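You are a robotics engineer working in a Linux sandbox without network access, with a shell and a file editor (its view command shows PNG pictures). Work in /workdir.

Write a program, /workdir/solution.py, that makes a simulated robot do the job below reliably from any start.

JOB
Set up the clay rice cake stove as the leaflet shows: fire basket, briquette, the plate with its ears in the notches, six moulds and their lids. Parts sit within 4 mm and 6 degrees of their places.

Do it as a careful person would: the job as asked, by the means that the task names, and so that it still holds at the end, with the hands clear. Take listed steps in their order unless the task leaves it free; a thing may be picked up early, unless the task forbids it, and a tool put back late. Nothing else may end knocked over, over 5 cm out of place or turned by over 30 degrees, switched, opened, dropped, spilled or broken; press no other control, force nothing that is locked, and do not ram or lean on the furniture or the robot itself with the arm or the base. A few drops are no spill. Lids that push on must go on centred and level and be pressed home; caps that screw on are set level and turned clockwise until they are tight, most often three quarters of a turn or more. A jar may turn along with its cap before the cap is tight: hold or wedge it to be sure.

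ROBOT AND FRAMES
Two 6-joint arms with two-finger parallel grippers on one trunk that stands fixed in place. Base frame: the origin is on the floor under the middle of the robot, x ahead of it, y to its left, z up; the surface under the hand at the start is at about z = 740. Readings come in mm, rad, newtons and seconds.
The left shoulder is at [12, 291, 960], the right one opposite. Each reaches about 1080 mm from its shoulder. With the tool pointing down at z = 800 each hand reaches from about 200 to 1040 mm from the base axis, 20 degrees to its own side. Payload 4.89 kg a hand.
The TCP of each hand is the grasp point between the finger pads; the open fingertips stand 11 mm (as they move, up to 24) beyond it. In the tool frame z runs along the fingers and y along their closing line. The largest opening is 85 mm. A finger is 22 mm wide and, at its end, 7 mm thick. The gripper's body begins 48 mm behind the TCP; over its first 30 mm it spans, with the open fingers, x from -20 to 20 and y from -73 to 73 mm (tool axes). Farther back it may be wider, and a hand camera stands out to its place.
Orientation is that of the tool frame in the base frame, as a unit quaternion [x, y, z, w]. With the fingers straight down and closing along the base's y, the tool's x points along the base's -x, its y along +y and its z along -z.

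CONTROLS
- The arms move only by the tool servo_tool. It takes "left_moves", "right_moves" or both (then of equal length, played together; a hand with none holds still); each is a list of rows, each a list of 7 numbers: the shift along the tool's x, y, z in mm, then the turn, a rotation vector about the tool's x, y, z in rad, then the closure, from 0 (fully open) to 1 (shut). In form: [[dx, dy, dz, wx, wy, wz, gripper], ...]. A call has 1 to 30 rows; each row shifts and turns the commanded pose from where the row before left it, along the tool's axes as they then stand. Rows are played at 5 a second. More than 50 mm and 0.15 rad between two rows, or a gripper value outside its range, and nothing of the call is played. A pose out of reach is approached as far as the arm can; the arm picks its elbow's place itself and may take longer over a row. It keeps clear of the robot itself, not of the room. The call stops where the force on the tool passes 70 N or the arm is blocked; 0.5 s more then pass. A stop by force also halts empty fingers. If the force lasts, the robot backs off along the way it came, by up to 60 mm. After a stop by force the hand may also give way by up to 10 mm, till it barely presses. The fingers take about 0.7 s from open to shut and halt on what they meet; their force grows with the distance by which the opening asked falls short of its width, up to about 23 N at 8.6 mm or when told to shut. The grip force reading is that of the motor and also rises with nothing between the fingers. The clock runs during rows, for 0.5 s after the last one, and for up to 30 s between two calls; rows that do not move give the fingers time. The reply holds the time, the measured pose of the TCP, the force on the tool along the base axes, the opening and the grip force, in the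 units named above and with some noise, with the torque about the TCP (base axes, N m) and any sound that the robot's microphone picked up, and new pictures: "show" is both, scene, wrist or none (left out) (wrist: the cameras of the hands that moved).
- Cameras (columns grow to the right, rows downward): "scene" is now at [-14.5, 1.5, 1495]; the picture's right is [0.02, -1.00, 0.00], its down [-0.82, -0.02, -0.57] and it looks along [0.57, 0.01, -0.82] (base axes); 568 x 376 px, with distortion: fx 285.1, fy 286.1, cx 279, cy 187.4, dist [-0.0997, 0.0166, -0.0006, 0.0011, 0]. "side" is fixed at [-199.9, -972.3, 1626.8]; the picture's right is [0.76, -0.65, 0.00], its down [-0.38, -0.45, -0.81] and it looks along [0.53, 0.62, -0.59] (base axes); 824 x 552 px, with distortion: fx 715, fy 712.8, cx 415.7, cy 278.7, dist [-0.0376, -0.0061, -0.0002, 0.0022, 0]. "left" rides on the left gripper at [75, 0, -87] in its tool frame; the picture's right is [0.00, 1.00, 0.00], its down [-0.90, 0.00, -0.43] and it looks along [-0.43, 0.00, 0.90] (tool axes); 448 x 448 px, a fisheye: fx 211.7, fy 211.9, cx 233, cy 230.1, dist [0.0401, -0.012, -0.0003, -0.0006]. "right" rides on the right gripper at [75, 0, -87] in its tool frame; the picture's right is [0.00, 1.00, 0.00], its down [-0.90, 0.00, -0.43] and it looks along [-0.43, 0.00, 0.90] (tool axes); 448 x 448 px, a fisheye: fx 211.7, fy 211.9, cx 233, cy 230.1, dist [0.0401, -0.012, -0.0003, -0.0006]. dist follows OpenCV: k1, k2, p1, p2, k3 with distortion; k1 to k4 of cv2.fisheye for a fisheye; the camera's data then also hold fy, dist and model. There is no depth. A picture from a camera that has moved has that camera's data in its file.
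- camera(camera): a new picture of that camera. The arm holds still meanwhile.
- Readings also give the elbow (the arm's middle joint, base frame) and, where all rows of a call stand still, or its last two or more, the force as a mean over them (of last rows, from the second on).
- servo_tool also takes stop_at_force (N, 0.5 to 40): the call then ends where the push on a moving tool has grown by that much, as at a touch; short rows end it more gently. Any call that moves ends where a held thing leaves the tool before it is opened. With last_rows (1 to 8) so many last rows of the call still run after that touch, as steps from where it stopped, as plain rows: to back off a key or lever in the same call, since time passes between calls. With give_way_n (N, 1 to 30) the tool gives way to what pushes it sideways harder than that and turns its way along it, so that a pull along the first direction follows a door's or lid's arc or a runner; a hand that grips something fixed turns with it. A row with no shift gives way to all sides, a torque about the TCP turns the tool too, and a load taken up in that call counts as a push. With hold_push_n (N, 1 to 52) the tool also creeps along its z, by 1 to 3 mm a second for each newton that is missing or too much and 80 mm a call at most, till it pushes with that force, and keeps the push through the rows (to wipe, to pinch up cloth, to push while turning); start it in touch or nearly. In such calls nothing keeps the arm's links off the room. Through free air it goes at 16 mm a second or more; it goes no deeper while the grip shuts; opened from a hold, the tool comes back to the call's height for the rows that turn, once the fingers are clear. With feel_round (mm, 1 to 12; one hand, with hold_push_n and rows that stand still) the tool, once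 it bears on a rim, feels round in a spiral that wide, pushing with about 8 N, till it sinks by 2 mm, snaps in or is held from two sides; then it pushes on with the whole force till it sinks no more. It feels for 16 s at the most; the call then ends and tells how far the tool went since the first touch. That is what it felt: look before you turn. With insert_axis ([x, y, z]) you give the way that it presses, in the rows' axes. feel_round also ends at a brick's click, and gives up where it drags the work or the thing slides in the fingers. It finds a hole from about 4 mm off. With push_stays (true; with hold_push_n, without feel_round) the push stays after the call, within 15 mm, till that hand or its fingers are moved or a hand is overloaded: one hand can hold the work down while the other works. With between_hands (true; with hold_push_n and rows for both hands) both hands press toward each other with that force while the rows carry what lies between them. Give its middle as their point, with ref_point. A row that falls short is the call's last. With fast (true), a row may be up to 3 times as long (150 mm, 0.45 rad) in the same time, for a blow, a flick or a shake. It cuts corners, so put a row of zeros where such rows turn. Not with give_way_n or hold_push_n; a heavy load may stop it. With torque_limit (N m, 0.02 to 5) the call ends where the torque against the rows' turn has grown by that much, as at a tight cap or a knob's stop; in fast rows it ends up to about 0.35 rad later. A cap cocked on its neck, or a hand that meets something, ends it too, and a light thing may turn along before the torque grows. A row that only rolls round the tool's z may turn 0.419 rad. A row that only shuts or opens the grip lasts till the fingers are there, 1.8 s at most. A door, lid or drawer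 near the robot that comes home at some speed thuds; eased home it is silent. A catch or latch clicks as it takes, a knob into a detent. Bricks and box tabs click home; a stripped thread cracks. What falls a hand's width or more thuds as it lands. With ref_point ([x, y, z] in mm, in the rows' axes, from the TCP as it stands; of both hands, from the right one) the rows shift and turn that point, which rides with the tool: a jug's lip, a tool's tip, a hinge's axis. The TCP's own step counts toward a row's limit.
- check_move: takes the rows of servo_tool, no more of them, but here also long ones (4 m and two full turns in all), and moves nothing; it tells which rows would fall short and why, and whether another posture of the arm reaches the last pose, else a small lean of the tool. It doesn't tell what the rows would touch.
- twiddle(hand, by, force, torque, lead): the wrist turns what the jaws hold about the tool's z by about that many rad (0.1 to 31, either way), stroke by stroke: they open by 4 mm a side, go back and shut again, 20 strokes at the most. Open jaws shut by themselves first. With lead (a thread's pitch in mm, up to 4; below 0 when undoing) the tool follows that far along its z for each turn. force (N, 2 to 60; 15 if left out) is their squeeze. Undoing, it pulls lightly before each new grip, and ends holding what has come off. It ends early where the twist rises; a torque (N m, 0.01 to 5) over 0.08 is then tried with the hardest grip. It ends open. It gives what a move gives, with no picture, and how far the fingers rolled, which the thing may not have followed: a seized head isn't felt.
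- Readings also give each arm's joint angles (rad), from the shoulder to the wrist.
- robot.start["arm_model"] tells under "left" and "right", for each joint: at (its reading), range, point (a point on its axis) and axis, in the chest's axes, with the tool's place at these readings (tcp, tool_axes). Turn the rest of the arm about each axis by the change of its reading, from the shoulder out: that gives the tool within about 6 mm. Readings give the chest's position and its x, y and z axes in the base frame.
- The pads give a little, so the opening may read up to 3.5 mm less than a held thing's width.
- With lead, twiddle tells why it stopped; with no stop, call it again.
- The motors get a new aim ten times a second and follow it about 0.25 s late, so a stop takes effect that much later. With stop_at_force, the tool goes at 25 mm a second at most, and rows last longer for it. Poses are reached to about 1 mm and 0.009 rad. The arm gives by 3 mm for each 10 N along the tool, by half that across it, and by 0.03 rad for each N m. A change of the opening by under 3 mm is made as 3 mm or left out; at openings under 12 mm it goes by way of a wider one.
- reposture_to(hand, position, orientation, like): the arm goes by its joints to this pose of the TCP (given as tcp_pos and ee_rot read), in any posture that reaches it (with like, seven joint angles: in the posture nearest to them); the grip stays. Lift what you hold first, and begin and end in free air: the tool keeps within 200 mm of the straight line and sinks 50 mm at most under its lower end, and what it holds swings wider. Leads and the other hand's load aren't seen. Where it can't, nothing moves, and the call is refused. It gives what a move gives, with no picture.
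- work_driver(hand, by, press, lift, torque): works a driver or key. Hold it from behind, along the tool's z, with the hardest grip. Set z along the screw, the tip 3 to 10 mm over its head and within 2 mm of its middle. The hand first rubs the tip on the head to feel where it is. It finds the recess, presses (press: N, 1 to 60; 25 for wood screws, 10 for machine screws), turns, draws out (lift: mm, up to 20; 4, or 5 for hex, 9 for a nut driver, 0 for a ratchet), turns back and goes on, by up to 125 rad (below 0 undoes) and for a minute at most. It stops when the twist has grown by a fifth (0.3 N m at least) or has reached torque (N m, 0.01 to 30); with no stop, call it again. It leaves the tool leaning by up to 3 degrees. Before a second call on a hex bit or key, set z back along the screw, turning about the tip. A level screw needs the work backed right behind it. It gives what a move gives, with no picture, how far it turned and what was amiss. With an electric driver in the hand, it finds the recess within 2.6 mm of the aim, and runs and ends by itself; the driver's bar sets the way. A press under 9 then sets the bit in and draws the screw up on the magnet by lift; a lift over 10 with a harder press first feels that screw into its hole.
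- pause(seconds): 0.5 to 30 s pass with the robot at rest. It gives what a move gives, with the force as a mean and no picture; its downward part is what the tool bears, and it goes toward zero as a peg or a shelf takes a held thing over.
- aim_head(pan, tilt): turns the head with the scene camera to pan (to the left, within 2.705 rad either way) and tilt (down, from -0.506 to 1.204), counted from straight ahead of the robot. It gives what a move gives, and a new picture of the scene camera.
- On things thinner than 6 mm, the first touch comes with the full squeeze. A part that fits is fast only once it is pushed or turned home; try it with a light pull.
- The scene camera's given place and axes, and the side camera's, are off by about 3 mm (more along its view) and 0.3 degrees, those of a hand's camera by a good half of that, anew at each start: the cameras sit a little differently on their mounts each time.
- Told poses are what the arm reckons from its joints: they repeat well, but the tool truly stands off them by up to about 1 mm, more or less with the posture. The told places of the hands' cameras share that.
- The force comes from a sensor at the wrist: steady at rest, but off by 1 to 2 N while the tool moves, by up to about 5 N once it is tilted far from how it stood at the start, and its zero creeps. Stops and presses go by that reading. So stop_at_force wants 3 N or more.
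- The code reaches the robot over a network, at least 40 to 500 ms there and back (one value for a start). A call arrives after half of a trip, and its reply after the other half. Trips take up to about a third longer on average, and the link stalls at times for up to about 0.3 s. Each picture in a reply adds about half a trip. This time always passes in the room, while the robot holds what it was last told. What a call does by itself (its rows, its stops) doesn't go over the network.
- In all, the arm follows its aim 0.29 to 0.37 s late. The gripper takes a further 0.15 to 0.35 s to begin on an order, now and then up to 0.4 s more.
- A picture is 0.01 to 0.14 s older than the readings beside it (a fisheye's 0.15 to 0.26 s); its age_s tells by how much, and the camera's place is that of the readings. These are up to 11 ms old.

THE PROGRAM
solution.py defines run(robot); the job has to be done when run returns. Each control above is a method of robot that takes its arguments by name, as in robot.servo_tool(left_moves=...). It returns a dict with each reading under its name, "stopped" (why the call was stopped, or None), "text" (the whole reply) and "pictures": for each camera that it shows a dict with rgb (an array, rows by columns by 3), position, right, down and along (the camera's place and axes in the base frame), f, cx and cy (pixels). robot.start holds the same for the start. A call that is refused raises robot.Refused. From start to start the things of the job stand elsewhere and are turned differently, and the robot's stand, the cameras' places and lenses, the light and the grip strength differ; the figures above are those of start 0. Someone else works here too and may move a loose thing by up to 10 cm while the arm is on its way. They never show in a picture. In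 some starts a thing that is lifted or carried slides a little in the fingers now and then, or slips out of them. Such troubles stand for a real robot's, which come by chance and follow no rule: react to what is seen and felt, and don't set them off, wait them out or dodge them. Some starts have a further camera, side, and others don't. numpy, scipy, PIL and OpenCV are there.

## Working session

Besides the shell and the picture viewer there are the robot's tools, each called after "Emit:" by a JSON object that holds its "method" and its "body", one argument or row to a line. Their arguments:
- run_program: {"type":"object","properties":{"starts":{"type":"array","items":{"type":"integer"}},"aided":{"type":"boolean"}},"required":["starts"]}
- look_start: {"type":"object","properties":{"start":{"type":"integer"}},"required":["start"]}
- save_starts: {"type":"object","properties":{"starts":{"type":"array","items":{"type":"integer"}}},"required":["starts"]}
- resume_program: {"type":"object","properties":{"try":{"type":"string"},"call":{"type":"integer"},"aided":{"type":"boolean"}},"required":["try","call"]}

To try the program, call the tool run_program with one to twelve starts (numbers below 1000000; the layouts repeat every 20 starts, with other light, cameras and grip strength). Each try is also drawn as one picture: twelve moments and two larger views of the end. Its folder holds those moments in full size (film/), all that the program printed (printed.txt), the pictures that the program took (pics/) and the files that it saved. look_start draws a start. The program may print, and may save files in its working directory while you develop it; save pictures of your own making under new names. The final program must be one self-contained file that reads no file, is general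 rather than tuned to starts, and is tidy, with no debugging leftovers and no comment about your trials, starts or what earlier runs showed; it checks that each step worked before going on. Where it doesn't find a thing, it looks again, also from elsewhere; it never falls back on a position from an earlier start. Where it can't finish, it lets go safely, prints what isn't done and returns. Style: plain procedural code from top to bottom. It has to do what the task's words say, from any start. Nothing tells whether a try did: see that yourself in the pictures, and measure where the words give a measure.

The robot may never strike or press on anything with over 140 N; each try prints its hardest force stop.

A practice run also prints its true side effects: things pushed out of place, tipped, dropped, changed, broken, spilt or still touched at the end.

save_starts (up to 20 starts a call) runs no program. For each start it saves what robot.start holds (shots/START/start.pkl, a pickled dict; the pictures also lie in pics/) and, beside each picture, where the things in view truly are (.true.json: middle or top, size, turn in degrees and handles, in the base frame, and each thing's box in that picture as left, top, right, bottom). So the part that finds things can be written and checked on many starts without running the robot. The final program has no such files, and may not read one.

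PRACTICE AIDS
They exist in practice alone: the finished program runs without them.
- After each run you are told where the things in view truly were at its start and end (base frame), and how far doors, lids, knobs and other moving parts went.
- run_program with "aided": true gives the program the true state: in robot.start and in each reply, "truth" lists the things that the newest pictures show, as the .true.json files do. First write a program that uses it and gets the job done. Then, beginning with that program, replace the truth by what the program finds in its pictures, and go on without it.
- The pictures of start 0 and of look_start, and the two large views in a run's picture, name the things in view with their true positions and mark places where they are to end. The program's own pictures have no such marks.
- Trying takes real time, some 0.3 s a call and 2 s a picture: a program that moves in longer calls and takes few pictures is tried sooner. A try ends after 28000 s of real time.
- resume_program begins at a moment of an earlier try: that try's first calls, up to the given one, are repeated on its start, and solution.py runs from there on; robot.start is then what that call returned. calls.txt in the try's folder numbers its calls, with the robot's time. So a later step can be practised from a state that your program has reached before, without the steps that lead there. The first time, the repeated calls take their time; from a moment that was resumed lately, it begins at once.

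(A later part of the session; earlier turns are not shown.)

```bash
cd /workdir && python3 dev/logsum.py 013_start34 013_start35 | cut -c1-190 | head -190
```

```text
== 013_start34 362  531.6 
     41.8 survey Counter({'lid': 6, 'mould': 6, 'brazier': 1, 'plate': 1, 'briquette': 1, 'basket': 1}) err [-0.3  0.2 -0.3] tilt 0/0 yaw 0.0
     68.6 NOTE drop ('basket', 0) f 0.25 lean 25 [355.6 268.6 904.7]
     68.6   load False
     75.8   lying basket [282.1 264.6 750. ] [290.3 262.6 741.2] q 0.71 err [-0.1  0.5  1.2] tilt 1/0 cpu 2.0
     75.8   lying basket [332.1 104.6 820. ] [346.5  89.1 766.2] q 0.03 err [  57.5 -181.1   24. ] tilt 29/0 cpu 2.8
     75.8   lying briquette [247.1 164.6 770. ] [222.8 154.6 785.1] q 0.02 err [-85.2  96.8  13.5] tilt 116/0 cpu 1.7
     75.8   lying briquette [322.1 104.6 770. ] [298.6  93.8 772. ] q 0.09 err [-4.7 24.5  7.2] tilt 97/0 cpu 1.7
     75.8   lying briquette [247.1 164.6 770. ] [222.8 154.6 785.1] q 0.02 err [-85.2  96.8  13.5] tilt 116/0 cpu 1.7
     75.8   lying briquette [322.1 104.6 770. ] [298.6  93.8 772. ] q 0.09 err [-4.7 24.5  7.2] tilt 97/0 cpu 1.7
     75.8 INSPECT [322.1 229.6 906.3] missing ['briquette'] farther [array([322.1,  54.6, 750. ]), array([322.1,  49.6, 750. ]), array([322.1,  49.6, 750. ])]
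     96.1   lying briquette [327.1  64.6 750. ] [324.8  67.9 738.2] q 0.85 err [-0.3 -0.3 -1.8] tilt 1/0 cpu 2.0
     96.1   lying briquette [247.1  49.6 770. ] [228.4  75.2 770.7] q 0.01 err [-80.   -6.6  13.2] tilt 78/0 cpu 1.7
     96.1   lying briquette [342.1  64.6 840. ] [362.3  62.6 835.9] q 0.01 err [ 17.7 -10.4  82.7] tilt 66/0 cpu 2.2
     96.1 INSPECT [322.1  54.6 750. ] missing [] farther []
    106.8 take False [290.3 262.6 740. ] cpu 0.4
    114.8   lying basket [330.3 152.6 750. ] [318.9 168.1 739.6] q 0.62 err [-0.1  0.3 -0.4] tilt 1/0 cpu 2.4
    114.8   lying basket [275.3 192.6 790. ] [274.6 177.  787.8] q 0.02 err [-46.   25.9  30.9] tilt 90/0 cpu 2.2
    114.8   lying basket [350.3 217.6 790. ] [357.4 196.2 789.8] q 0.02 err [29.1 42.3 31.3] tilt 95/0 cpu 2.3
    114.8 INSPECT [290.3 262.6 740. ] missing [] farther []
    250.9    move right False 1 [568.4  46.4 979.8  35.3  -0.1  45.2   0. ] top 980 miss [ -1.4  -1.  -11.3  -0.    0.2  -0.2  -0. ] F [1.7, -2.5, -1.8] op 76.0 
    252.8 NOTE drop ('mould', 2) f 0.77 lean 45 [568.4  46.4 939.8]
    252.8   load False
    254.7    move right False 10 [653.4  86.2 940.    0.    0.   -0.    0. ] top 1018 miss [-87.5 -41.9  34.5  35.3   0.1  45.    0. ] F [1.3, -2.5, -2.0] op 84.7 
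    255.8    move right False 10 [555.9  29.9 940.    0.    0.   -0.    0. ] top 1004 miss [ 8.7 13.2 43.4 35.3  0.2 44.8  0. ] F [1.8, -1.9, -2.0] op 84.7 
    257.1    move right False 10 [653.4 -26.4 940.    0.    0.   -0.    0. ] top 1006 miss [-90.5  68.3  51.6  35.3   0.1  44.5  -0. ] F [1.1, -2.2, -2.4] op 84.7 
    257.1   seat ('mould', 2) False [0.45, 0.43] target err [-29.7  64.9  -8.3] tilt 0/47
    257.1   seat ('mould', 1) False [0.56, 0.54] target err [ 6.4  2.4 -8.3] tilt 0/47
    257.1   seat ('mould', 4) False [0.23, 0.27] target err [-36.  -63.7  -0.3] tilt 0/0
    257.1   seat ('mould', 0) False [0.37, 0.43] target err [-29.7 -60.2  -8.3] tilt 0/47
    257.1   seat ('mould', 5) False [0.25, 0.41] target err [-101.9  -60.2   -8.3] tilt 0/47
    257.1   lying mould [560.9  24.9 800. ] [563.2  31.7 848.3] q 0.78 err [ 0.2 -0.8 -0.4] tilt 47/47 cpu 7.8
    257.1   lying mould [560.9  29.9 850. ] [563.2  31.7 848.5] q 0.78 err [ 0.2 -0.8 -0.2] tilt 47/47 cpu 7.8
    257.1   lying mould [560.9  34.9 900. ] [563.2  31.7 848.6] q 0.78 err [ 0.2 -0.8 -0.2] tilt 47/47 cpu 8.2
    257.1 INSPECT [545.9  29.9 943. ] missing [] farther []
    257.1 PLAN ('mould', 2) right [563.2  31.7 848.5] tilt 47 (array([580.3,  39.4, 877.6,  24.3,  -0. ,   7. ,  -0. ]), 76, np.False_) cpu 2.6
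    286.7    move right False 9 [585.3  41.7 922.3  24.3  -0.    7.   -0. ] top 1004 miss [-23.3  -0.8  75.4  11.    0.2  37.3   0. ] F [1.2, -2.0, -2.6] op 76.0 
    286.7 take False [563.2  31.7 848.5] cpu 0.0
    286.7 PLAN ('mould', 2) right [563.2  31.7 848.5] tilt 47 (array([580.3,  39.4, 877.6,  24.3,  -0. ,   7. ,  -0. ]), 76, np.False_) cpu 2.6
    299.8    out of reach [293.7 251.8 773.4  -0.    0.  -41.    0. ]
    313.6    move right False 1 [269.8 232.  807.1  30.1  -0.2 -40.4   0. ] top 807 miss [ 23.   13.3 -32.3   0.    0.    0.    0. ] F [-0.9, 0.2, 1.8] op 66.1 
    313.6 LET GO
    315.1    move right False 8 [411.6 307.4 890.    0.    0.   -0.    0. ] top 890 miss [-111.2  -59.   -64.4   28.4   -0.2  -37.7   -0. ] F [-1.1, 1.1, 1.5] op 84.7 
    321.2   lying mould [309.1 251.1 750. ] [303.  250.4 740.4] q 0.77 err [-0.  -0.6  0.4] tilt 0/0 cpu 2.3
    321.2   lying mould [264.1 241.1 770. ] [252.  229.2 776.6] q 0.01 err [-37.1 -18.3  17.3] tilt 106/0 cpu 2.4
    321.2 INSPECT [304.1 251.1 740.1] missing [] farther [array([409.1,  46.1, 760. ])]
    387.2    move right False 1 [ 728.9 -260.2  801.1    0.     0.    -0.     0. ] top 801 miss [ 0.9  1.   0.7  0.3  0.3 -0.5 -0. ] F [-0.3, 0.0, -0.7] op 47.1 stopped in row 4 (right hand)
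    387.2   load False
    387.2 take False [ 729.3 -259.9  740. ] cpu 0.5
    393.9   lying mould [ 730.1 -259.   750. ] [ 727.9 -259.1  738.7] q 0.72 err [-0.6 -0.5 -1.3] tilt 2/0 cpu 2.7
    393.9 INSPECT [ 730.1 -259.   765.1] missing [] farther []
    415.0 NOTE drop ('mould', 1) f 0.30 lean -25 [ 701.1 -203.3  840.2]
    415.0   load False
    424.9   lying mould [ 791.6 -214.5  750. ] [ 793.5 -215.1  769.4] q 0.83 err [-0.4 -0.1 -0.6] tilt 179/180 cpu 2.3
    424.9 INSPECT [ 716.6 -204.5  846.8] missing [] farther [array([711.6,   5.5, 770. ])]
    424.9 PLAN ('mould', 1) right [ 793.5 -215.1  769.4] tilt 179 None cpu 2.5
    432.9 PLAN ('mould', 1) left [ 793.5 -215.1  769.4] tilt 179 None cpu 1.0
    480.1 NOTE drop ('mould', 5) f 0.46 lean 0 [ 606.  -252.7  827.5]
    480.1   load False
    486.4   lying mould [ 614.3 -258.3  750. ] [ 615.9 -258.9  739.3] q 0.76 err [-0.1 -0.9 -0.7] tilt 0/0 cpu 3.1
    486.4   lying mould [ 554.3 -253.3  750. ] [ 549.1 -251.9  764.7] q 0.45 err [-65.8   5.5  -5.2] tilt 175/0 cpu 3.3
    486.4   lying lid [ 549.3 -253.3  750. ] [ 550.9 -252.8  739.9] q 0.91 err [ 0.4 -0.8  0.4] tilt 2/0 cpu 2.7
    486.4   lying lid [ 574.3 -253.3  800. ] [ 550.9 -252.8  739.9] q 0.91 err [ 0.4 -0.8  0.3] tilt 2/0 cpu 3.3
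    486.4 INSPECT [ 604.3 -253.3  832.9] missing [] farther [array([709.3,   1.7, 770. ])]
    524.2 PLAN ('mould', 0) right [ 793.5 -215.1  769.4] tilt 179 None cpu 3.2
    531.6 PLAN ('mould', 0) left [ 793.5 -215.1  769.4] tilt 179 None cpu 1.3
    531.6 PLAN ('mould', 0) left [ 793.5 -215.1  769.4] tilt 179 None cpu 1.3
    531.6 PLAN ('mould', 0) right [ 793.5 -215.1  769.4] tilt 179 None cpu 3.1
    531.6 PLAN ('mould', 0) right [ 793.5 -215.1  769.4] tilt 179 None cpu 3.3
    531.6 PLAN ('mould', 0) left [ 793.5 -215.1  769.4] tilt 179 None cpu 1.2
    531.6 PLAN ('mould', 0) right [ 793.5 -215.1  769.4] tilt 179 None cpu 3.1
    531.6 PLAN ('mould', 0) left [ 793.5 -215.1  769.4] tilt 179 None cpu 1.2
    531.6 PLAN ('mould', 0) left [ 793.5 -215.1  769.4] tilt 179 None cpu 1.1
    531.6 PLAN ('mould', 0) right [ 793.5 -215.1  769.4] tilt 179 None cpu 3.2
    531.6 PLAN ('mould', 0) right [ 793.5 -215.1  769.4] tilt 179 None cpu 3.2
    531.6 PLAN ('mould', 0) left [ 793.5 -215.1  769.4] tilt 179 None cpu 1.3
    531.6 PLAN ('mould', 0) right [ 793.5 -215.1  769.4] tilt 179 None cpu 3.2
    531.6 PLAN ('mould', 0) left [ 793.5 -215.1  769.4] tilt 179 None cpu 1.3
    531.6 PLAN ('mould', 0) left [ 793.5 -215.1  769.4] tilt 179 None cpu 1.3
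    531.6 PLAN ('mould', 0) right [ 793.5 -215.1  769.4] tilt 179 None cpu 3.0
    531.6 PLAN ('mould', 0) right [ 793.5 -215.1  769.4] tilt 179 None cpu 2.9
    531.6 PLAN ('mould', 0) left [ 793.5 -215.1  769.4] tilt 179 None cpu 1.1
    531.6 PLAN ('mould', 0) right [ 793.5 -215.1  769.4] tilt 179 None cpu 3.0
    531.6 PLAN ('mould', 0) left [ 793.5 -215.1  769.4] tilt 179 None cpu 1.2
    531.6 PLAN ('mould', 0) left [ 793.5 -215.1  769.4] tilt 179 None cpu 1.2
    531.6 PLAN ('mould', 0) right [ 793.5 -215.1  769.4] tilt 179 None cpu 3.1
    531.6 PLAN ('mould', 0) right [ 793.5 -215.1  769.4] tilt 179 None cpu 3.0
    531.6 PLAN ('mould', 0) left [ 793.5 -215.1  769.4] tilt 179 None cpu 1.3
    531.6 PLAN ('mould', 0) right [ 793.5 -215.1  769.4] tilt 179 None cpu 3.0
    531.6 PLAN ('mould', 0) left [ 793.5 -215.1  769.4] tilt 179 None cpu 1.2
    531.6 PLAN ('mould', 0) left [ 793.5 -215.1  769.4] tilt 179 None cpu 1.2
    531.6 PLAN ('mould', 0) right [ 793.5 -215.1  769.4] tilt 179 None cpu 3.0
    531.6 PLAN ('mould', 0) right [ 793.5 -215.1  769.4] tilt 179 None cpu 3.1
    531.6 PLAN ('mould', 0) left [ 793.5 -215.1  769.4] tilt 179 None cpu 1.2
    531.6 PLAN ('mould', 0) right [ 793.5 -215.1  769.4] tilt 179 None cpu 3.1
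    531.6 PLAN ('mould', 0) left [ 793.5 -215.1  769.4] tilt 179 None cpu 1.2
    531.6 PLAN ('mould', 0) left [ 793.5 -215.1  769.4] tilt 179 None cpu 1.2
    531.6 PLAN ('mould', 0) right [ 793.5 -215.1  769.4] tilt 179 None cpu 3.1
    531.6 PLAN ('mould', 0) right [ 793.5 -215.1  769.4] tilt 179 None cpu 3.2
    531.6 PLAN ('mould', 0) left [ 793.5 -215.1  769.4] tilt 179 None cpu 1.2
    531.6 PLAN ('mould', 0) right [ 793.5 -215.1  769.4] tilt 179 None cpu 3.1
    531.6 PLAN ('mould', 0) left [ 793.5 -215.1  769.4] tilt 179 None cpu 1.2
    531.6 PLAN ('mould', 0) left [ 793.5 -215.1  769.4] tilt 179 None cpu 1.2
    531.6 PLAN ('mould', 0) right [ 793.5 -215.1  769.4] tilt 179 None cpu 3.0
    531.6 PLAN ('mould', 0) right [ 793.5 -215.1  769.4] tilt 179 None cpu 3.1
    531.6 PLAN ('mould', 0) left [ 793.5 -215.1  769.4] tilt 179 None cpu 1.3
    531.6 PLAN ('mould', 0) right [ 793.5 -215.1  769.4] tilt 179 None cpu 3.1
    531.6 PLAN ('mould', 0) left [ 793.5 -215.1  769.4] tilt 179 None cpu 1.3
    531.6 PLAN ('mould', 0) left [ 793.5 -215.1  769.4] tilt 179 None cpu 1.3
    531.6 PLAN ('mould', 0) right [ 793.5 -215.1  769.4] tilt 179 None cpu 3.1
    531.6 PLAN ('mould', 0) right [ 793.5 -215.1  769.4] tilt 179 None cpu 3.0
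    531.6 PLAN ('mould', 0) left [ 793.5 -215.1  769.4] tilt 179 None cpu 1.2
    531.6 PLAN ('mould', 0) right [ 793.5 -215.1  769.4] tilt 179 None cpu 3.2
    531.6 PLAN ('mould', 0) left [ 793.5 -215.1  769.4] tilt 179 None cpu 1.3
    531.6 PLAN ('mould', 0) left [ 793.5 -215.1  769.4] tilt 179 None cpu 1.2
    531.6 PLAN ('mould', 0) right [ 793.5 -215.1  769.4] tilt 179 None cpu 3.1
    531.6 PLAN ('mould', 0) right [ 793.5 -215.1  769.4] tilt 179 None cpu 3.1
    531.6 PLAN ('mould', 0) left [ 793.5 -215.1  769.4] tilt 179 None cpu 1.2
    531.6 PLAN ('mould', 0) right [ 793.5 -215.1  769.4] tilt 179 None cpu 3.2
    531.6 PLAN ('mould', 0) left [ 793.5 -215.1  769.4] tilt 179 None cpu 1.2
    531.6 PLAN ('mould', 0) left [ 793.5 -215.1  769.4] tilt 179 None cpu 1.2
    531.6 PLAN ('mould', 0) right [ 793.5 -215.1  769.4] tilt 179 None cpu 3.1
    531.6 PLAN ('mould', 0) right [ 793.5 -215.1  769.4] tilt 179 None cpu 3.1
    531.6 PLAN ('mould', 0) left [ 793.5 -215.1  769.4] tilt 179 None cpu 1.2
    531.6 PLAN ('mould', 0) right [ 793.5 -215.1  769.4] tilt 179 None cpu 3.1
    531.6 PLAN ('mould', 0) left [ 793.5 -215.1  769.4] tilt 179 None cpu 1.2
    531.6 PLAN ('mould', 0) left [ 793.5 -215.1  769.4] tilt 179 None cpu 1.1
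    531.6 PLAN ('mould', 0) right [ 793.5 -215.1  769.4] tilt 179 None cpu 3.0
    531.6 PLAN ('mould', 0) right [ 793.5 -215.1  769.4] tilt 179 None cpu 3.0
    531.6 PLAN ('mould', 0) left [ 793.5 -215.1  769.4] tilt 179 None cpu 1.3
    531.6 PLAN ('mould', 0) right [ 793.5 -215.1  769.4] tilt 179 None cpu 3.0
    531.6 PLAN ('mould', 0) left [ 793.5 -215.1  769.4] tilt 179 None cpu 1.3
    531.6 PLAN ('mould', 0) left [ 793.5 -215.1  769.4] tilt 179 None cpu 1.2
    531.6 PLAN ('mould', 0) right [ 793.5 -215.1  769.4] tilt 179 None cpu 3.2
    531.6 PLAN ('mould', 0) right [ 793.5 -215.1  769.4] tilt 179 None cpu 3.1
    531.6 PLAN ('mould', 0) left [ 793.5 -215.1  769.4] tilt 179 None cpu 1.2
    531.6 PLAN ('mould', 0) right [ 793.5 -215.1  769.4] tilt 179 None cpu 3.1
    531.6 PLAN ('mould', 0) left [ 793.5 -215.1  769.4] tilt 179 None cpu 1.2
    531.6 PLAN ('mould', 0) left [ 793.5 -215.1  769.4] tilt 179 None cpu 1.1
    531.6 PLAN ('mould', 0) right [ 793.5 -215.1  769.4] tilt 179 None cpu 3.2
    531.6 PLAN ('mould', 0) right [ 793.5 -215.1  769.4] tilt 179 None cpu 3.1
    531.6 PLAN ('mould', 0) left [ 793.5 -215.1  769.4] tilt 179 None cpu 1.2
    531.6 PLAN ('mould', 0) right [ 793.5 -215.1  769.4] tilt 179 None cpu 3.2
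    531.6 PLAN ('mould', 0) left [ 793.5 -215.1  769.4] tilt 179 None cpu 1.2
    531.6 PLAN ('mould', 0) left [ 793.5 -215.1  769.4] tilt 179 None cpu 1.3
    531.6 PLAN ('mould', 0) right [ 793.5 -215.1  769.4] tilt 179 None cpu 3.3
    531.6 PLAN ('mould', 0) right [ 793.5 -215.1  769.4] tilt 179 None cpu 3.2
    531.6 PLAN ('mould', 0) left [ 793.5 -215.1  769.4] tilt 179 None cpu 1.3
    531.6 PLAN ('mould', 0) right [ 793.5 -215.1  769.4] tilt 179 None cpu 3.3
    531.6 PLAN ('mould', 0) left [ 793.5 -215.1  769.4] tilt 179 None cpu 1.3
== 013_start35 373  680.1 
     44.3 survey Counter({'lid': 6, 'mould': 6, 'brazier': 1, 'plate': 1, 'briquette': 1, 'basket': 1}) err [-0.7  0.8  0.4] tilt 0/0 yaw -0.2
    103.9 NOTE drop ('briquette', 0) f 0.71 lean 25 [381.8  11.8 935.3]
    103.9   load False
    113.0   seat ('briquette', 0) False [0.32, 0.35] target err [ 60.  -27.  -30.6] tilt 0/50
    113.0   lying briquette [383.6  22.7 820. ] [411.3  11.5 855. ] q 0.79 err [-0.3  0.8  0.2] tilt 129/50 cpu 2.7
    113.0   lying briquette [363.6  22.7 760. ] [372.7  18.5 748.2] q 0.00 err [-24.2   1.3 -70.8] tilt 3/50 cpu 1.9
    113.0   lying briquette [378.6  32.7 880. ] [389.2  47.2 859.6] q 0.13 err [-13.   11.6  30.2] tilt 58/50 cpu 2.6
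    113.0   lying briquette [455.9  -7.7 814.4] [456.7  -9.9 791.1] q 0.51 err [ 62.6 -37.4 -30.2] tilt 26/50 cpu 2.8
    113.0 INSPECT [373.6  27.7 935.6] missing [] farther []
    113.0 PLAN ('briquette', 0) left [411.3  11.5 855. ] tilt 129 (array([385. ,  23.7, 848.5, -24.8,   0. , -28.8,   0. ]), 66, np.False_) cpu 1.5
    135.0 take False [411.2  11.6 854.7] cpu 0.3
    142.7   seat ('briquette', 0) False [0.36, 0.37] target err [ 60.  -27.  -30.6] tilt 0/50
    142.7   lying briquette [386.2  21.6 830. ] [411.8  12.1 855.5] q 0.75 err [0.1 1.  0.7] tilt 129/50 cpu 2.7
    142.7   lying briquette [366.2  26.6 750. ] [366.2  26.6 728. ] q 0.00 err [-29.8   8.6 -91. ] tilt 0/50 cpu 1.0
    142.7   lying briquette [401.2  71.6 750. ] [401.2  71.6 728. ] q 0.00 err [  5.2  53.6 -91. ] tilt 0/50 cpu 0.9
    142.7   lying briquette [455.9  -7.7 814.4] [443.6 -20.  804. ] q 0.45 err [ 57.3 -32.7 -18. ] tilt 30/50 cpu 3.1
    142.7 INSPECT [411.2  11.6 854.7] missing [] farther []
    142.7 PLAN ('briquette', 0) left [411.8  12.1 855.5] tilt 129 (array([391.4,  21.1, 850.6, -23.7,   0. ,   1.1,   0. ]), 80, np.False_) cpu 1.3
    170.5    move left False 28 [715.1 391.4 807.8   0.6   0.1  50.4  -0. ] top 932 miss [-64.2 -23.2  67.6  -1.3  -0.   -2.2   0. ] F [0.6, -0.2, -3.6] op 57.7 stopped in row 30 (left hand)
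    181.0    move left False 1 [684.4 367.9 812.4  -0.5   0.1  48.   -0. ] top 812 miss [-36.5  -0.9 -17.2  -0.1  -0.2   0.7   0. ] F [0.3, -0.2, -2.4] op 66.3 stopped in row 3 (left hand): 
    181.0 LET GO
    189.9   lying briquette [643.3 368.2 770. ] [663.  367.1 766. ] q 0.76 err [-1.   0.5 -2.8] tilt 89/90 cpu 2.0
    189.9   lying briquette [703.3 238.2 770. ] [700.2 238.1 761. ] q 0.01 err [  56.3 -150.2   -2.8] tilt 76/90 cpu 1.8
    189.9 INSPECT [668.3 368.2 767.8] missing [] farther [array([893.3, 133.2, 750. ])]
    189.9 PLAN ('briquette', 0) left [663.  367.1 766. ] tilt 89 (array([625.6, 367.8, 776.5,  -1.1,   0. , -39.4,  -0. ]), 80, np.False_) cpu 0.7
    214.2    move left False 28 [732.8 391.8 802.9  30.    0.1  50.   -0. ] top 861 miss [-28.4  -4.2  54.8  -4.9   0.1 -13.5  -0. ] F [-0.3, 0.1, -2.5] op 57.2 stopped in row 26 (left hand)
    223.7    move left False 1 [728.8 398.9 822.7  25.1   0.1  36.6  -0. ] top 823 miss [-14.9  -6.1 -19.    0.1   0.2   0.1   0. ] F [-0.1, 0.3, -1.3] op 66.3 stopped in row 3 (left hand): 
    223.7 LET GO
    224.8    move left False 7 [810.5 444.5 890.    0.    0.   -0.    0. ] top 890 miss [-101.4  -52.4  -76.6   25.     0.6   37.9    0. ] F [-0.5, 0.1, -1.9] op 85.3 stopped in row 3 (left 
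    232.8   lying briquette [708.  383.3 750. ] [706.3 385.  740.2] q 0.89 err [-0.6  1.   0.2] tilt 0/180 cpu 2.3
    232.8   lying briquette [703.  238.3 770. ] [703.7 203.7 780.9] q 0.04 err [  -0.9 -160.2   10.2] tilt 113/180 cpu 2.2
    232.8 INSPECT [703.  388.3 746.2] missing [] farther [array([768. , 228.3, 770. ])]
    386.7 NOTE drop ('mould', 1) f 0.48 lean 45 [ 385.3 -206.8  910.2]
    386.7   load False
    396.3   lying mould [ 504.4 -140.   830. ] [ 497.4 -148.2  848.4] q 0.05 err [-106.9  -49.6   94.1] tilt 87/0 cpu 6.2
    396.3   lying mould [ 504.4 -140.   830. ] [ 497.4 -148.2  848.4] q 0.05 err [-106.9  -49.6   94.1] tilt 87/0 cpu 6.2
    396.3 INSPECT [ 359.4 -210.   924.4] missing ['mould'] farther [array([574.4, -95. , 760. ]), array([ 539.4, -115. ,  790. ]), array([574.4, -95. , 760. ]), array([ 539.4, -115. ,  790. 
    420.9   lying mould [599.4 -85.  750. ] [597.8 -85.7 738.7] q 0.62 err [-0.2 -0.6 -1.3] tilt 0/0 cpu 2.9
    420.9   lying mould [584.4 -85.  820. ] [597.6 -85.6 738.8] q 0.62 err [-0.3 -0.6 -1.2] tilt 0/0 cpu 3.1
```

```bash
cd /workdir && python3 dev/logsum.py 013_start35 | cut -c1-200 | sed -n 36,90p | grep -v "PLAN.*None" ; grep -n "stopped" runs/013_start35/log.txt | cut -c150-330 | sort | uniq -c | sort -rn | head -20; ls runs/013_start34; sed -n 1,5p runs/013_start34/calls.txt
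```

```text
    396.3   lying mould [ 504.4 -140.   830. ] [ 497.4 -148.2  848.4] q 0.05 err [-106.9  -49.6   94.1] tilt 87/0 cpu 6.2
    396.3   lying mould [ 504.4 -140.   830. ] [ 497.4 -148.2  848.4] q 0.05 err [-106.9  -49.6   94.1] tilt 87/0 cpu 6.2
    396.3 INSPECT [ 359.4 -210.   924.4] missing ['mould'] farther [array([574.4, -95. , 760. ]), array([ 539.4, -115. ,  790. ]), array([574.4, -95. , 760. ]), array([ 539.4, -115. ,  790. ])]
    420.9   lying mould [599.4 -85.  750. ] [597.8 -85.7 738.7] q 0.62 err [-0.2 -0.6 -1.3] tilt 0/0 cpu 2.9
    420.9   lying mould [584.4 -85.  820. ] [597.6 -85.6 738.8] q 0.62 err [-0.3 -0.6 -1.2] tilt 0/0 cpu 3.1
    420.9 INSPECT [574.4 -95.  760. ] missing [] farther [array([ 864.4, -165. ,  750. ])]
    444.8 take False [598.1 -83.8 740. ] cpu 0.3
    459.7   lying mould [598.1 -83.8 750. ] [597.6 -85.7 738.8] q 0.59 err [-0.4 -0.5 -1.2] tilt 1/0 cpu 3.9
    459.7   lying mould [588.1 -78.8 820. ] [597.3 -86.1 738.9] q 0.60 err [-0.6 -0.8 -1.1] tilt 2/0 cpu 4.0
    459.7 INSPECT [598.1 -83.8 740. ] missing [] farther [array([ 848.1, -168.8,  750. ])]
    495.7    move right False 22 [ 768.1 -429.4  800.9  -30.     0.    41.1    0. ] top 1073 miss [-48.8  73.1 147.8 -13.4   0.1   0.4  -0. ] F [0.9, -1.0, 0.8] op 55.1 stopped in row 25 (right hand):
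    509.6    move right False 1 [ 740.7 -376.2  810.6  -43.4    0.1   41.5   -0. ] top 811 miss [-23.1   8.6 -12.1   0.1  -0.3   0.4   0. ] F [0.5, -1.0, 1.2] op 66.3 stopped in row 4 (right hand): th
    509.6 LET GO
    513.0    move right False 10 [ 816.  -290.4  890.     0.     0.    -0.     0. ] top 1040 miss [-81.3 -53.   90.5 -29.5  -0.4  29.    0. ] F [0.6, -1.0, -0.1] op 85.3 stopped in row 10 (right hand)
    519.1   lying mould [ 708.5 -346.7  750. ] [ 708.6 -347.8  739.7] q 0.61 err [-0.1 -0.5 -0.3] tilt 2/0 cpu 3.4
    519.1 INSPECT [ 708.5 -346.7  741.9] missing [] farther []
    576.3 NOTE drop ('mould', 4) f 0.58 lean 25 [ 540.2 -194.1  906.1]
    576.3   load False
    587.9   lying mould [ 464.9 -222.1  750. ] [ 464.6 -222.1  770.3] q 0.84 err [-0.3  1.2  0.3] tilt 175/180 cpu 3.3
    587.9   lying mould [484.9 -37.1 800. ] [478.6 -54.9 804.6] q 0.17 err [ 98.  -52.1 -33.9] tilt 33/0 cpu 7.3
    587.9 INSPECT [ 524.9 -192.1  913.2] missing [] farther [array([479.9,  -2.1, 760. ])]
      2 58.0 stopped in row 8 (right hand): the force on the tool changed by as much as was asked; the 
      1 p 30.4 stopped in row 9 (left hand): the force on the tool changed by as much as was asked; the c
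      1 76.4 stopped in row 6 (right hand): the force on the tool changed by as much as was asked; the 
      1 6.0 stopped in row 5 (left hand): the force on the tool changed by as much as was asked; the c
      1 57.7 stopped in row 9 (left hand): the force on the tool changed by as much as was asked; the c
      1 57.2 stopped in row 8 (right hand): the force on the tool changed by as much as was asked; the 
      1 57.2 stopped in row 10 (left hand): the force on the tool changed by as much as was asked; the 
      1 4] op 66.3 stopped in row 3 (left hand): the arm was blocked (hand on something outside); the command
      1 4.4 stopped in row 10 (left hand): the force on the tool changed by as much as was asked; the 
      1 3] op 66.3 stopped in row 3 (left hand): the arm was blocked (hand on something outside); the command
      1 1.6] op 55.1 stopped in row 8 (right hand): the force on the tool changed by as much as was asked; the 
      1 0.5] op 57.2 stopped in row 8 (left hand): the force on the tool changed by as much as was asked; the c
      1 0.1, -1.9] op 85.3 stopped in row 3 (left hand): the arm was blocked; the commanded pose is now the measured 
      1 .6] op 57.7 stopped in row 30 (left hand): the arm was blocked (hand on something outside); the comman
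      1 .5] op 57.2 stopped in row 26 (left hand): the arm was blocked (hand on something outside); the comman
      1 -1.0, 1.2] op 66.3 stopped in row 4 (right hand): the arm was blocked (hand on something outside); the comman
      1 , -1.0, 0.8] op 55.1 stopped in row 25 (right hand): the arm was blocked (hand on something outside); the comma
      1 , -1.0, -0.1] op 85.3 stopped in row 10 (right hand): the arm was blocked; the commanded pose is now the measure
      1  58.0 stopped in row 8 (right hand): the force on the tool changed by as much as was asked; the 
      1  56.7 stopped in row 9 (right hand): the force on the tool changed by as much as was asked; the 
calls.txt
film
film.png
log.txt
pics
printed.txt
shots.pkl
solution.py
1 2.7 s servo_tool
2 4.8 s servo_tool
3 4.9 s camera
4 7.2 s servo_tool
5 9.0 s servo_tool
```

```bash
cd /workdir && python3 dev/logsum.py 013_start30 013_start31 013_start32 013_start36 | cut -c1-260 | grep -v "lying.*q 0\.[01]" | head -120
```

```text
== 013_start30 126  298.6 
     40.9 survey Counter({'lid': 6, 'mould': 6, 'brazier': 1, 'briquette': 1, 'plate': 1, 'basket': 1}) err [-0.  -0.9 -0.1] tilt 0/0 yaw -0.1
     69.2 NOTE drop ('basket', 0) f 0.80 lean 25 [409.2  30.2 934.4]
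     69.2   load False
     75.8   seat ('basket', 0) False [0.23, 0.24] target err [20.   4.1 -6.1] tilt 0/15
     75.8   lying basket [464.2 -71.  760. ] [432.4 -66.6 790.8] q 0.58 err [-0.3 -0.7  0.2] tilt 15/15 cpu 2.5
     75.8   lying basket [429.2 -61.  830. ] [432.3 -66.6 790.9] q 0.54 err [-0.3 -0.7  0.3] tilt 15/15 cpu 2.8
     75.8 INSPECT [384.2 -16.  937.4] missing [] farther [array([ 494.2, -151. ,  750. ])]
    155.2 NOTE drop ('plate', 0) f 0.86 lean 0 [456.2 -25.  922.4]
    155.2   load False
    161.2   seat ('plate', 0) False [0.19, 0.22] target err [ -0.1 -35.9 -14.6] tilt 0/0 yaw -7.1
    161.2 INSPECT [456.1 -25.7 919.6] missing ['plate'] farther [array([461.1, 149.3, 750. ]), array([646.1,  54.3, 750. ]), array([461.1, 149.3, 750. ]), array([646.1,  54.3, 750. ])]
    174.2 INSPECT [461.1 149.3 750. ] missing ['plate'] farther [array([ 496.1, -150.7,  750. ]), array([ 496.1, -150.7,  750. ])]
    193.4   seat ('plate', 0) False [0.24, 0.25] target err [ -0.1 -35.9 -14.6] tilt 0/0 yaw -7.1
    193.4 INSPECT [ 496.1 -150.7  750. ] missing ['plate'] farther [array([441.1, 149.3, 810. ]), array([ 656.1, -220.7,  820. ]), array([441.1, 149.3, 810. ]), array([ 656.1, -220.7,  820. ])]
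    246.9   seat ('plate', 0) False [0.35, 0.36] target err [ -0.1 -35.9 -14.6] tilt 0/0 yaw -7.1
    246.9 INSPECT [456.9 -50.9 760. ] missing ['plate'] farther [array([461.9, 164.1, 750. ]), array([641.9,  64.1, 750. ]), array([461.9, 164.1, 750. ]), array([641.9,  64.1, 750. ])]
    260.9 INSPECT [ 661.9 -250.9  820. ] missing ['plate'] farther [array([ 856.9, -355.9,  750. ]), array([446.9, -50.9, 760. ]), array([ 856.9, -355.9,  750. ]), array([446.9, -50.9, 760. ])]
    277.6    move right False 3 [506.9 154.1 890.    0.    0.   -0.    0. ] top 890 miss [-2.5 -1.6  4.1  0.2  0.3  0.1 -0. ] F [0.4, 0.1, -0.1] op 85.3 
    281.2 INSPECT [496.9 154.1 760. ] missing ['plate'] farther [array([451.9, -85.9, 760. ]), array([ 636.9, -145.9,  860. ]), array([451.9, -85.9, 760. ]), array([ 636.9, -145.9,  860. ])]
== 013_start31 96  229.2 
     42.6 survey Counter({'lid': 6, 'mould': 6, 'brazier': 1, 'plate': 1, 'basket': 1, 'briquette': 1}) err [-0.9  1.3 -0.5] tilt 0/0 yaw -0.0
     72.2 NOTE drop ('basket', 0) f 0.92 lean 45 [434.1 120.3 944.7]
     72.2   load False
     79.9   seat ('basket', 0) False [0.31, 0.3] target err [14.1 -1.7 -5.5] tilt 0/11
     79.9   lying basket [430.7  45.5 830. ] [437.6  45.3 788.6] q 0.71 err [-1.3  1.7 -0.7] tilt 11/11 cpu 2.8
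     79.9 INSPECT [390.7  80.5 958.2] missing [] farther []
    132.4 NOTE drop ('briquette', 0) f 0.19 lean 45 [282.4  56.  940. ]
    132.4   load False
    142.1   lying briquette [197.3  75.  770. ] [168.6  79.5 759.8] q 0.25 err [-1.   1.5 -1. ] tilt 71/111 cpu 1.8
    142.1   lying briquette [197.3  75.  770. ] [168.6  79.5 759.8] q 0.25 err [-1.   1.5 -1. ] tilt 71/111 cpu 1.7
    142.1 INSPECT [252.3  60.  946.9] missing ['briquette'] farther []
    200.5 INSPECT [ 661.  -128.8  770. ] missing ['briquette'] farther [array([881. , 171.2, 750. ]), array([856. ,  -8.8, 750. ]), array([881. , 171.2, 750. ]), array([856. ,  -8.8, 750. ])]
    211.1 INSPECT [ 666.  -743.8  770. ] missing ['briquette'] farther [array([ 891. , -893.8,  770. ]), array([ 891. , -808.8,  770. ]), array([ 891. , -948.8,  760. ]), array([ 891. , -893.8,  770. ]), array([ 891. , -808.8,  770. 
    221.0    move right False 6 [ 865.4 -219.5  962.     0.     0.    -0.     0. ] top 1070 miss [-12.   29.8 109.    1.3  -2.3  -4.4  -0. ] F [-1.8, 1.3, -2.7] op 85.1 stopped in row 6 (right hand): the force on the tool passed its 
    222.8    move right False 1 [ 853.4 -189.7 1141.     1.3   -2.3   -4.4   -0. ] top 1141 miss [  3.8   2.9 -21.2  -1.3   1.2  -2.2   0. ] F [-31.8, 0.4, 15.1] op 85.1 stopped in row 5 (right hand): the force on the tool passed its
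    222.8   lying mould [ 736.  -208.8  750. ] [ 730.7 -193.9  746.9] q 0.33 err [-2.5  3.   2.9] tilt 43/0 cpu 2.5
    222.8 INSPECT [ 876.  -133.8  770. ] missing ['briquette'] farther [array([636. , -73.8, 750. ]), array([651. ,  66.2, 750. ])]
== 013_start32 127  372.1 
     49.6 survey Counter({'lid': 6, 'mould': 6, 'brazier': 1, 'plate': 1, 'basket': 1, 'briquette': 1}) err [-0.1  0.3  0.4] tilt 0/0 yaw -0.1
     79.9 NOTE drop ('basket', 0) f 0.36 lean 0 [405.1 200.2 922.1]
     79.9   load False
     89.8   lying basket [408.8 217.5 750. ] [405.7 208.4 740.8] q 0.70 err [-0.6 -0.7  0.8] tilt 1/0 cpu 2.2
     89.8 INSPECT [403.8 152.5 919.3] missing [] farther []
    181.2 NOTE drop ('plate', 0) f 0.52 lean 0 [560.1 191.7 922.9]
    181.2   load False
    191.0 INSPECT [562.  191.2 919.7] missing ['plate'] farther [array([722. ,  86.2, 750. ]), array([ 747. , -108.8,  810. ]), array([722. ,  86.2, 750. ]), array([ 747. , -108.8,  810. ])]
    210.0 INSPECT [722.   86.2 750. ] missing ['plate'] farther [array([557. , 251.2, 750. ]), array([942. , 246.2, 750. ]), array([557. , 251.2, 750. ]), array([942. , 246.2, 750. ])]
    229.6 INSPECT [557.  251.2 750. ] missing ['plate'] farther [array([517. , -48.8, 750. ]), array([752. ,  96.2, 750. ]), array([517. , -48.8, 750. ]), array([752. ,  96.2, 750. ])]
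    302.4 INSPECT [556.9 250.2 750. ] missing ['plate'] farther [array([521.9, -49.8, 750. ]), array([751.9,  95.2, 750. ]), array([521.9, -49.8, 750. ]), array([751.9,  95.2, 750. ])]
    329.7   lying mould [ 666.9 -179.8  750. ] [ 676.8 -177.   737.3] q 0.34 err [ 3.9 -2.2 -3.3] tilt 15/0 cpu 3.1
    329.7 INSPECT [746.9 -59.8 820. ] missing ['plate'] farther [array([601.9, 240.2, 820. ]), array([871.9, 240.2, 870. ]), array([ 956.9, -174.8,  750. ]), array([606.9, 240.2, 770. ]), array([606.9, 190.2, 850. ]), array([601.9, 2
    351.4 INSPECT [606.9 165.2 930. ] missing ['plate'] farther [array([ 746.9, -134.8,  800. ]), array([ 746.9, -134.8,  800. ])]
== 013_start36 127  319.9 
     43.8 survey Counter({'lid': 6, 'mould': 6, 'brazier': 1, 'plate': 1, 'briquette': 1, 'basket': 1}) err [0.4 0.7 0.7] tilt 0/0 yaw -0.1
     67.0    move left False 3 [361.  298.6 893.    5.7 -12.4 -44.3  -0. ] top 893 miss [ -6.9  11.6 -27.3  -4.    1.   29.2   0. ] F [-0.1, 0.6, -2.1] op 5.1 
     72.0 NOTE drop ('basket', 0) f 0.22 lean -45 [361.  298.6 893. ]
     72.0   load False
     78.8   lying basket [392.2 287.3 750. ] [381.  280.4 741. ] q 0.69 err [-0.2  0.3  1. ] tilt 0/0 cpu 2.5
     78.8 INSPECT [367.2 262.3 863.9] missing [] farther []
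    158.7 NOTE drop ('plate', 0) f 0.42 lean 0 [531.4 237.5 922.4]
    158.7   load False
    166.2 INSPECT [530.3 238.  920.7] missing ['plate'] farther [array([605.3,  53. , 750. ]), array([605.3,  53. , 750. ])]
    184.8   seat ('plate', 0) False [0.16, 0.19] target err [ -20.9 -217.3   38.2] tilt 0/31 yaw -1.1
    184.8 INSPECT [605.3  53.  750. ] missing ['plate'] farther [array([520.3, 353. , 750. ]), array([520.3, 353. , 750. ])]
    207.6 INSPECT [520.3 353.  750. ] missing ['plate'] farther [array([670.3,  53. , 750. ]), array([670.3,  53. , 750. ])]
    278.4 INSPECT [532.1 270.7 750. ] missing ['plate'] farther [array([607.1,  40.7, 750. ]), array([402.1,  80.7, 750. ]), array([607.1,  40.7, 750. ]), array([402.1,  80.7, 750. ])]
    301.0 INSPECT [737.1 -19.3 820. ] missing ['plate'] farther [array([567.1, 280.7, 810. ]), array([862.1, 280.7, 870. ]), array([ 942.1, -124.3,  750. ]), array([567.1, 280.7, 810. ]), array([862.1, 280.7, 870. ]), array([ 942.1, 
    315.1 INSPECT [932.1  55.7 750. ] missing ['plate'] farther [array([902.1, 315.7, 750. ]), array([ 892.1, -244.3,  790. ]), array([632.1, 200.7, 930. ]), array([902.1, 315.7, 750. ]), array([ 892.1, -244.3,  790. ]), array([632.1
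('basket', 'gap') 4 [-1.3  -1.2  -0.55  0.18  0.3 ]
('basket', 'load sup') 12 [0.62 0.63 0.65 0.7  0.72]
('basket', 'seat off') 4 [0.32 0.34 0.56 1.32 1.43]
('basket', 'seat sup') 4 [0.66 0.66 0.69 0.73 0.73]
('basket', 'stove sup') 4 [0.73 0.74 0.82 0.84 0.84]
('briquette', 'gap') 3 [-1.4  -1.35 -0.9  -0.63 -0.6 ]
('briquette', 'load sup') 7 [0.79 0.79 0.82 0.88 0.89]
('briquette', 'seat off') 3 [0.71 0.74 1.06 2.54 2.7 ]
('briquette', 'seat sup') 3 [0.81 0.81 0.84 0.85 0.85]
('briquette', 'stove sup') 3 [0.71 0.71 0.76 0.8  0.8 ]
('plate', 'load sup') 3 [0.85 0.85 0.86 0.87 0.87]
```

```bash
cd /workdir && tail -12 runs/013_start31/log.txt | cut -c1-330; grep -n -B6 -A4 "arm was blocked (hand" runs/013_start35/log.txt | cut -c1-300 | head -60
```

```text
 200.5 INSPECT [ 661.  -128.8  770. ] missing ['briquette'] farther [array([881. , 171.2, 750. ]), array([856. ,  -8.8, 750. ]), array([881. , 171.2, 750. ]), array([856. ,  -8.8, 750. ])]
 205.6    move right True 16 [ 773.5 -687.5 1046.     0.     0.    -0.     0. ] top 1070 miss [ 0.  -1.1  1.4  0.   0.  -0.1  0. ] F [-0.7, -1.1, -0.1] op 85.1 
 208.3    move right True 7 [ 676.  -743.8 1046.     0.     0.    -0.     0. ] top 1070 miss [ 0.1 -1.2  1.1  0.   0.   0.   0. ] F [-0.4, -0.5, -0.3] op 85.1 
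 211.1    move right True 7 [ 773.5 -800.1 1046.     0.     0.    -0.     0. ] top 1070 miss [ 0.5 -0.8  1.1  0.   0.  -0.1  0. ] F [-0.4, -0.6, -0.6] op 85.1 
 211.1 INSPECT [ 666.  -743.8  770. ] missing ['briquette'] farther [array([ 891. , -893.8,  770. ]), array([ 891. , -808.8,  770. ]), array([ 891. , -948.8,  760. ]), array([ 891. , -893.8,  770. ]), array([ 891. , -808.8,  770. ]), array([ 891. , -948.8,  760. ])]
 216.8    move right True 20 [ 838.2 -131.4 1046.     0.     0.    -0.     0. ] top 1070 miss [-0.5 -1.1  0.6  0.  -0.1 -0.1  0. ] F [-1.2, -0.5, 0.1] op 85.1 
 219.1    move right True 5 [ 844.2 -148.3 1046.     0.     0.    -0.     0. ] top 1070 miss [-0.8 -0.6  0.9  0.  -0.1 -0.1  0. ] F [-0.8, -1.1, 0.0] op 85.1 
 221.0    move right False 6 [ 865.4 -219.5  962.     0.     0.    -0.     0. ] top 1070 miss [-12.   29.8 109.    1.3  -2.3  -4.4  -0. ] F [-1.8, 1.3, -2.7] op 85.1 stopped in row 6 (right hand): the force on the tool passed its limit at 79 N (the reading
 222.8    move right False 1 [ 853.4 -189.7 1141.     1.3   -2.3   -4.4   -0. ] top 1141 miss [  3.8   2.9 -21.2  -1.3   1.2  -2.2   0. ] F [-31.8, 0.4, 15.1] op 85.1 stopped in row 5 (right hand): the force on the tool passed its limit at 100 N (the readin
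 222.8   lying mould [ 736.  -208.8  750. ] [ 730.7 -193.9  746.9] q 0.33 err [-2.5  3.   2.9] tilt 43/0 cpu 2.5
 222.8 INSPECT [ 876.  -133.8  770. ] missing ['briquette'] farther [array([636. , -73.8, 750. ]), array([651. ,  66.2, 750. ])]
 229.2    move right True 10 [ 480.  -408.8 1070.     0.     0.    -0.     0. ] top 1115 miss [-1.  -0.3  0.6  0.3  0.1  0.2 -0. ] F [-0.6, -0.2, 0.0] op 85.1 
68- 155.1    move left True 6 [392.1  20.8 895.5 -23.7   0.    1.1   0. ] top 929 miss [-1.2  0.2 -0.7  0.3 -0.2 -0.1 -0. ] F [0.0, -0.1, -0.3] op 80.1 
69- 158.3    move left True 2 [392.1  20.9 851.2 -24.2   0.4  -0.3  -0. ] top 891 miss [-1.4  0.1  0.1  0.2  0.1 -0.1 -0. ] F [-0.1, -0.3, 0.7] op 80.1 
70- 160.6    forget briquette [411.1  12.  856. ]
71- 162.2    move left True 1 [392.1  20.9 876.2 -24.2   0.4  -0.3  -0. ] top 876 miss [-1.1 -0.  -0.   0.2  0.1 -0.1 -0. ] F [0.1, 0.0, -1.5] op 57.7 
72- 162.2   load (array([-22.7,  -0.1,  -4. ]), array([43.6,  0.6]), 'err [-0.5  0.6 -0. ] tilt 131/50', 'sup 0.82')
73- 162.2 take True [411.1  12.  856. ] cpu 0.4
74: 170.5    move left False 28 [715.1 391.4 807.8   0.6   0.1  50.4  -0. ] top 932 miss [-64.2 -23.2  67.6  -1.3  -0.   -2.2   0. ] F [0.6, -0.2, -3.6] op 57.7 stopped in row 30 (left hand): the arm was blocked (hand on something outside); the comman
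75- 170.5   load (array([-22.4,   0. ,  -3.2]), array([43.4,  0.6]), 'err [-0.6  0.5 -1.4] tilt 83/98', 'sup 0.91')
76- 174.9    move left True 2 [650.9 368.2 798.7  -0.6   0.1  48.2   0. ] top 873 miss [0.4 0.2 0.1 0.  0.  0.  0. ] F [0.4, -0.2, -4.0] op 57.7 
77- 177.3    move left False 10 [650.5 368.  774.6  -0.6   0.1  48.2   0. ] top 798 miss [ 0.5  0.3  7.7  0.1  0.1 -0.2 -0. ] F [0.2, -0.6, -1.9] op 57.7 stopped in row 9 (left hand): the force on the tool changed by as much as was asked; the c
78- 177.3   gap -0.4
79: 181.0    move left False 1 [684.4 367.9 812.4  -0.5   0.1  48.   -0. ] top 812 miss [-36.5  -0.9 -17.2  -0.1  -0.2   0.7   0. ] F [0.3, -0.2, -2.4] op 66.3 stopped in row 3 (left hand): the arm was blocked (hand on something outside); the command
80- 181.0 LET GO
81- 184.1    move left True 9 [775.8 424.5 890.    0.    0.   -0.    0. ] top 890 miss [-0.   0.2 -0.1 -0.1  0.2 -0.1  0. ] F [0.0, -0.4, -0.9] op 85.3 
82- 186.3    move left True 3 [678.3 368.2 890.    0.    0.   -0.    0. ] top 890 miss [-0.   0.2  0.  -0.1  0.2 -0.1  0. ] F [0.5, 0.0, 0.0] op 85.3 
83- 189.9    move left True 7 [ 775.8  311.9 1004.     0.     0.    -0.     0. ] top 1070 miss [ 0.2 -0.1  0.  -0.1 -0.1 -0.   0. ] F [0.4, -0.1, 0.1] op 85.3 
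--
88- 199.9    move left True 9 [597.1 368.3 811.3  -1.1   0.  -39.4  -0. ] top 1070 miss [ 0.2  0.2 -0.2  0.2 -0.2  0.1  0. ] F [-0.9, -0.4, 0.3] op 80.3 
89- 203.0    move left True 2 [626.1 367.6 779.7  -1.4  -0.  -38.6  -0. ] top 811 miss [-0.2  0.2 -0.3  0.  -0.2 -0.2  0. ] F [-0.7, -0.9, 0.3] op 80.3 
90- 205.5    forget briquette [663.6 366.9 768.4]
91- 207.2    move left True 1 [626.1 367.6 804.7  -1.4  -0.  -38.6  -0. ] top 805 miss [-0.   0.3  0.2  0.  -0.2 -0.1  0. ] F [-1.2, -0.6, -0.4] op 57.2 
92- 207.2   load (array([-22.5,   0.4,  32.2]), array([43.9,  0.1]), 'err [-0.3  0.9  0.3] tilt 89/90', 'sup 0.99')
93- 207.2 take True [663.6 366.9 768.4] cpu 0.4
94: 214.2    move left False 28 [732.8 391.8 802.9  30.    0.1  50.   -0. ] top 861 miss [-28.4  -4.2  54.8  -4.9   0.1 -13.5  -0. ] F [-0.3, 0.1, -2.5] op 57.2 stopped in row 26 (left hand): the arm was blocked (hand on something outside); the comman
95- 214.2   load (array([-23.3,   1.1,  33. ]), array([45.8,  0.2]), 'err [-0.5  0.6 -0.6] tilt 16/165', 'sup 0.93')
96- 217.7    move left True 2 [704.4 387.6 804.5  25.2   0.2  36.5  -0. ] top 856 miss [-0.4 -0.1 -0.2  0.   0.   0.   0. ] F [-0.3, 0.0, -2.3] op 57.2 
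97- 220.7    move left False 10 [704.8 387.7 780.6  25.2   0.2  36.5  -0. ] top 804 miss [-0.4 -0.1  6.  -0.1 -0.   0.1 -0. ] F [-0.8, 0.1, -0.5] op 57.2 stopped in row 10 (left hand): the force on the tool changed by as much as was asked; the 
98- 220.7   gap -1.9
99: 223.7    move left False 1 [728.8 398.9 822.7  25.1   0.1  36.6  -0. ] top 823 miss [-14.9  -6.1 -19.    0.1   0.2   0.1   0. ] F [-0.1, 0.3, -1.3] op 66.3 stopped in row 3 (left hand): the arm was blocked (hand on something outside); the command
100- 223.7 LET GO
101- 224.8    move left False 7 [810.5 444.5 890.    0.    0.   -0.    0. ] top 890 miss [-101.4  -52.4  -76.6   25.     0.6   37.9    0. ] F [-0.5, 0.1, -1.9] op 85.3 stopped in row 3 (left hand): the arm was blocked; the commanded pose is now the measured 
102- 229.0    move left True 7 [713.  388.3 890.    0.    0.   -0.    0. ] top 890 miss [ 0.5 -0.2 -0.6  0.2  0.   0.   0. ] F [0.0, -0.5, -0.3] op 85.3 
103- 232.8    move left True 7 [810.5 332.  890.    0.    0.   -0.    0. ] top 1016 miss [ 0.6 -0.2 -1.1  0.2  0.   0.1  0. ] F [0.0, -0.3, 0.0] op 85.3 
--
204- 480.8    move right True 16 [ 597.3 -128.4  810.4  -90.     0.    42.     0. ] top 1076 miss [ 0.2 -0.3  1.2 -0.2 -0.4 -0.1  0. ] F [0.8, -0.6, 0.9] op 76.4 
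205- 484.1    move right True 2 [597.1 -96.6 775.8 -90.    0.   42.    0. ] top 806 miss [-0.  -1.1  1.1 -0.3 -0.2 -0.2  0. ] F [0.4, -1.0, 2.0] op 76.4 
206- 486.6    forget mould [597.4 -84.7 740. ]
207- 488.2    move right True 1 [597.1 -96.6 800.8 -90.    0.   42.    0. ] top 801 miss [-0.2 -1.1  0.4 -0.3 -0.2 -0.2  0. ] F [0.8, -0.4, -0.3] op 55.1 
208- 488.2   load (array([-13.9,  -0.2,  35.5]), array([37.7,  0. ]), 'err [-0.3  0.4  1.5] tilt 1/0', 'sup 0.85')
209- 488.2 take True [597.4 -84.7 740. ] cpu 0.7
210: 495.7    move right False 22 [ 768.1 -429.4  800.9  -30.     0.    41.1    0. ] top 1073 miss [-48.8  73.1 147.8 -13.4   0.1   0.4  -0. ] F [0.9, -1.0, 0.8] op 55.1 stopped in row 25 (right hand): the arm was blocked (hand on something outside); the comma
211- 495.7   load (array([-12.8,  -0.8,  35.3]), array([37.5,  0.1]), 'err [-0.1 -0.5  0.7] tilt 1/0', 'sup 0.94')
212- 503.3    move right True 2 [ 719.3 -356.3  791.2  -43.4    0.1   41.5   -0. ] top 947 miss [-0.1  0.7  0.9  0.   0.   0.   0. ] F [1.0, -1.0, 0.5] op 55.1 
213- 505.6    move right False 10 [ 719.4 -357.   766.2  -43.4    0.1   41.5   -0. ] top 789 miss [-0.3  1.4 10.7  0.   0.   0.   0. ] F [0.2, -0.5, 1.6] op 55.1 stopped in row 8 (right hand): the force on the tool changed by as much as was asked; the 
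214- 505.6   gap 1.7
215: 509.6    move right False 1 [ 740.7 -376.2  810.6  -43.4    0.1   41.5   -0. ] top 811 miss [-23.1   8.6 -12.1   0.1  -0.3   0.4   0. ] F [0.5, -1.0, 1.2] op 66.3 stopped in row 4 (right hand): the arm was blocked (hand on something outside); the comman
216- 509.6 LET GO
217- 513.0    move right False 10 [ 816.  -290.4  890.     0.     0.    -0.     0. ] top 1040 miss [-81.3 -53.   90.5 -29.5  -0.4  29.    0. ] F [0.6, -1.0, -0.1] op 85.3 stopped in row 10 (right hand): the arm was blocked; the commanded pose is now the measure
218- 516.9    move right True 6 [ 718.5 -346.7  890.     0.     0.    -0.     0. ] top 976 miss [-0.2 -0.2  0.3 -0.3  0.1 -0.1  0. ] F [-0.4, 0.1, 0.1] op 85.3 
219- 519.1    move right True 3 [ 816. -403.  890.    0.    0.   -0.    0.] top 890 miss [-0.  -0.5  0.1 -0.3  0.  -0.1  0. ] F [-0.5, -0.2, -0.3] op 85.3 
```

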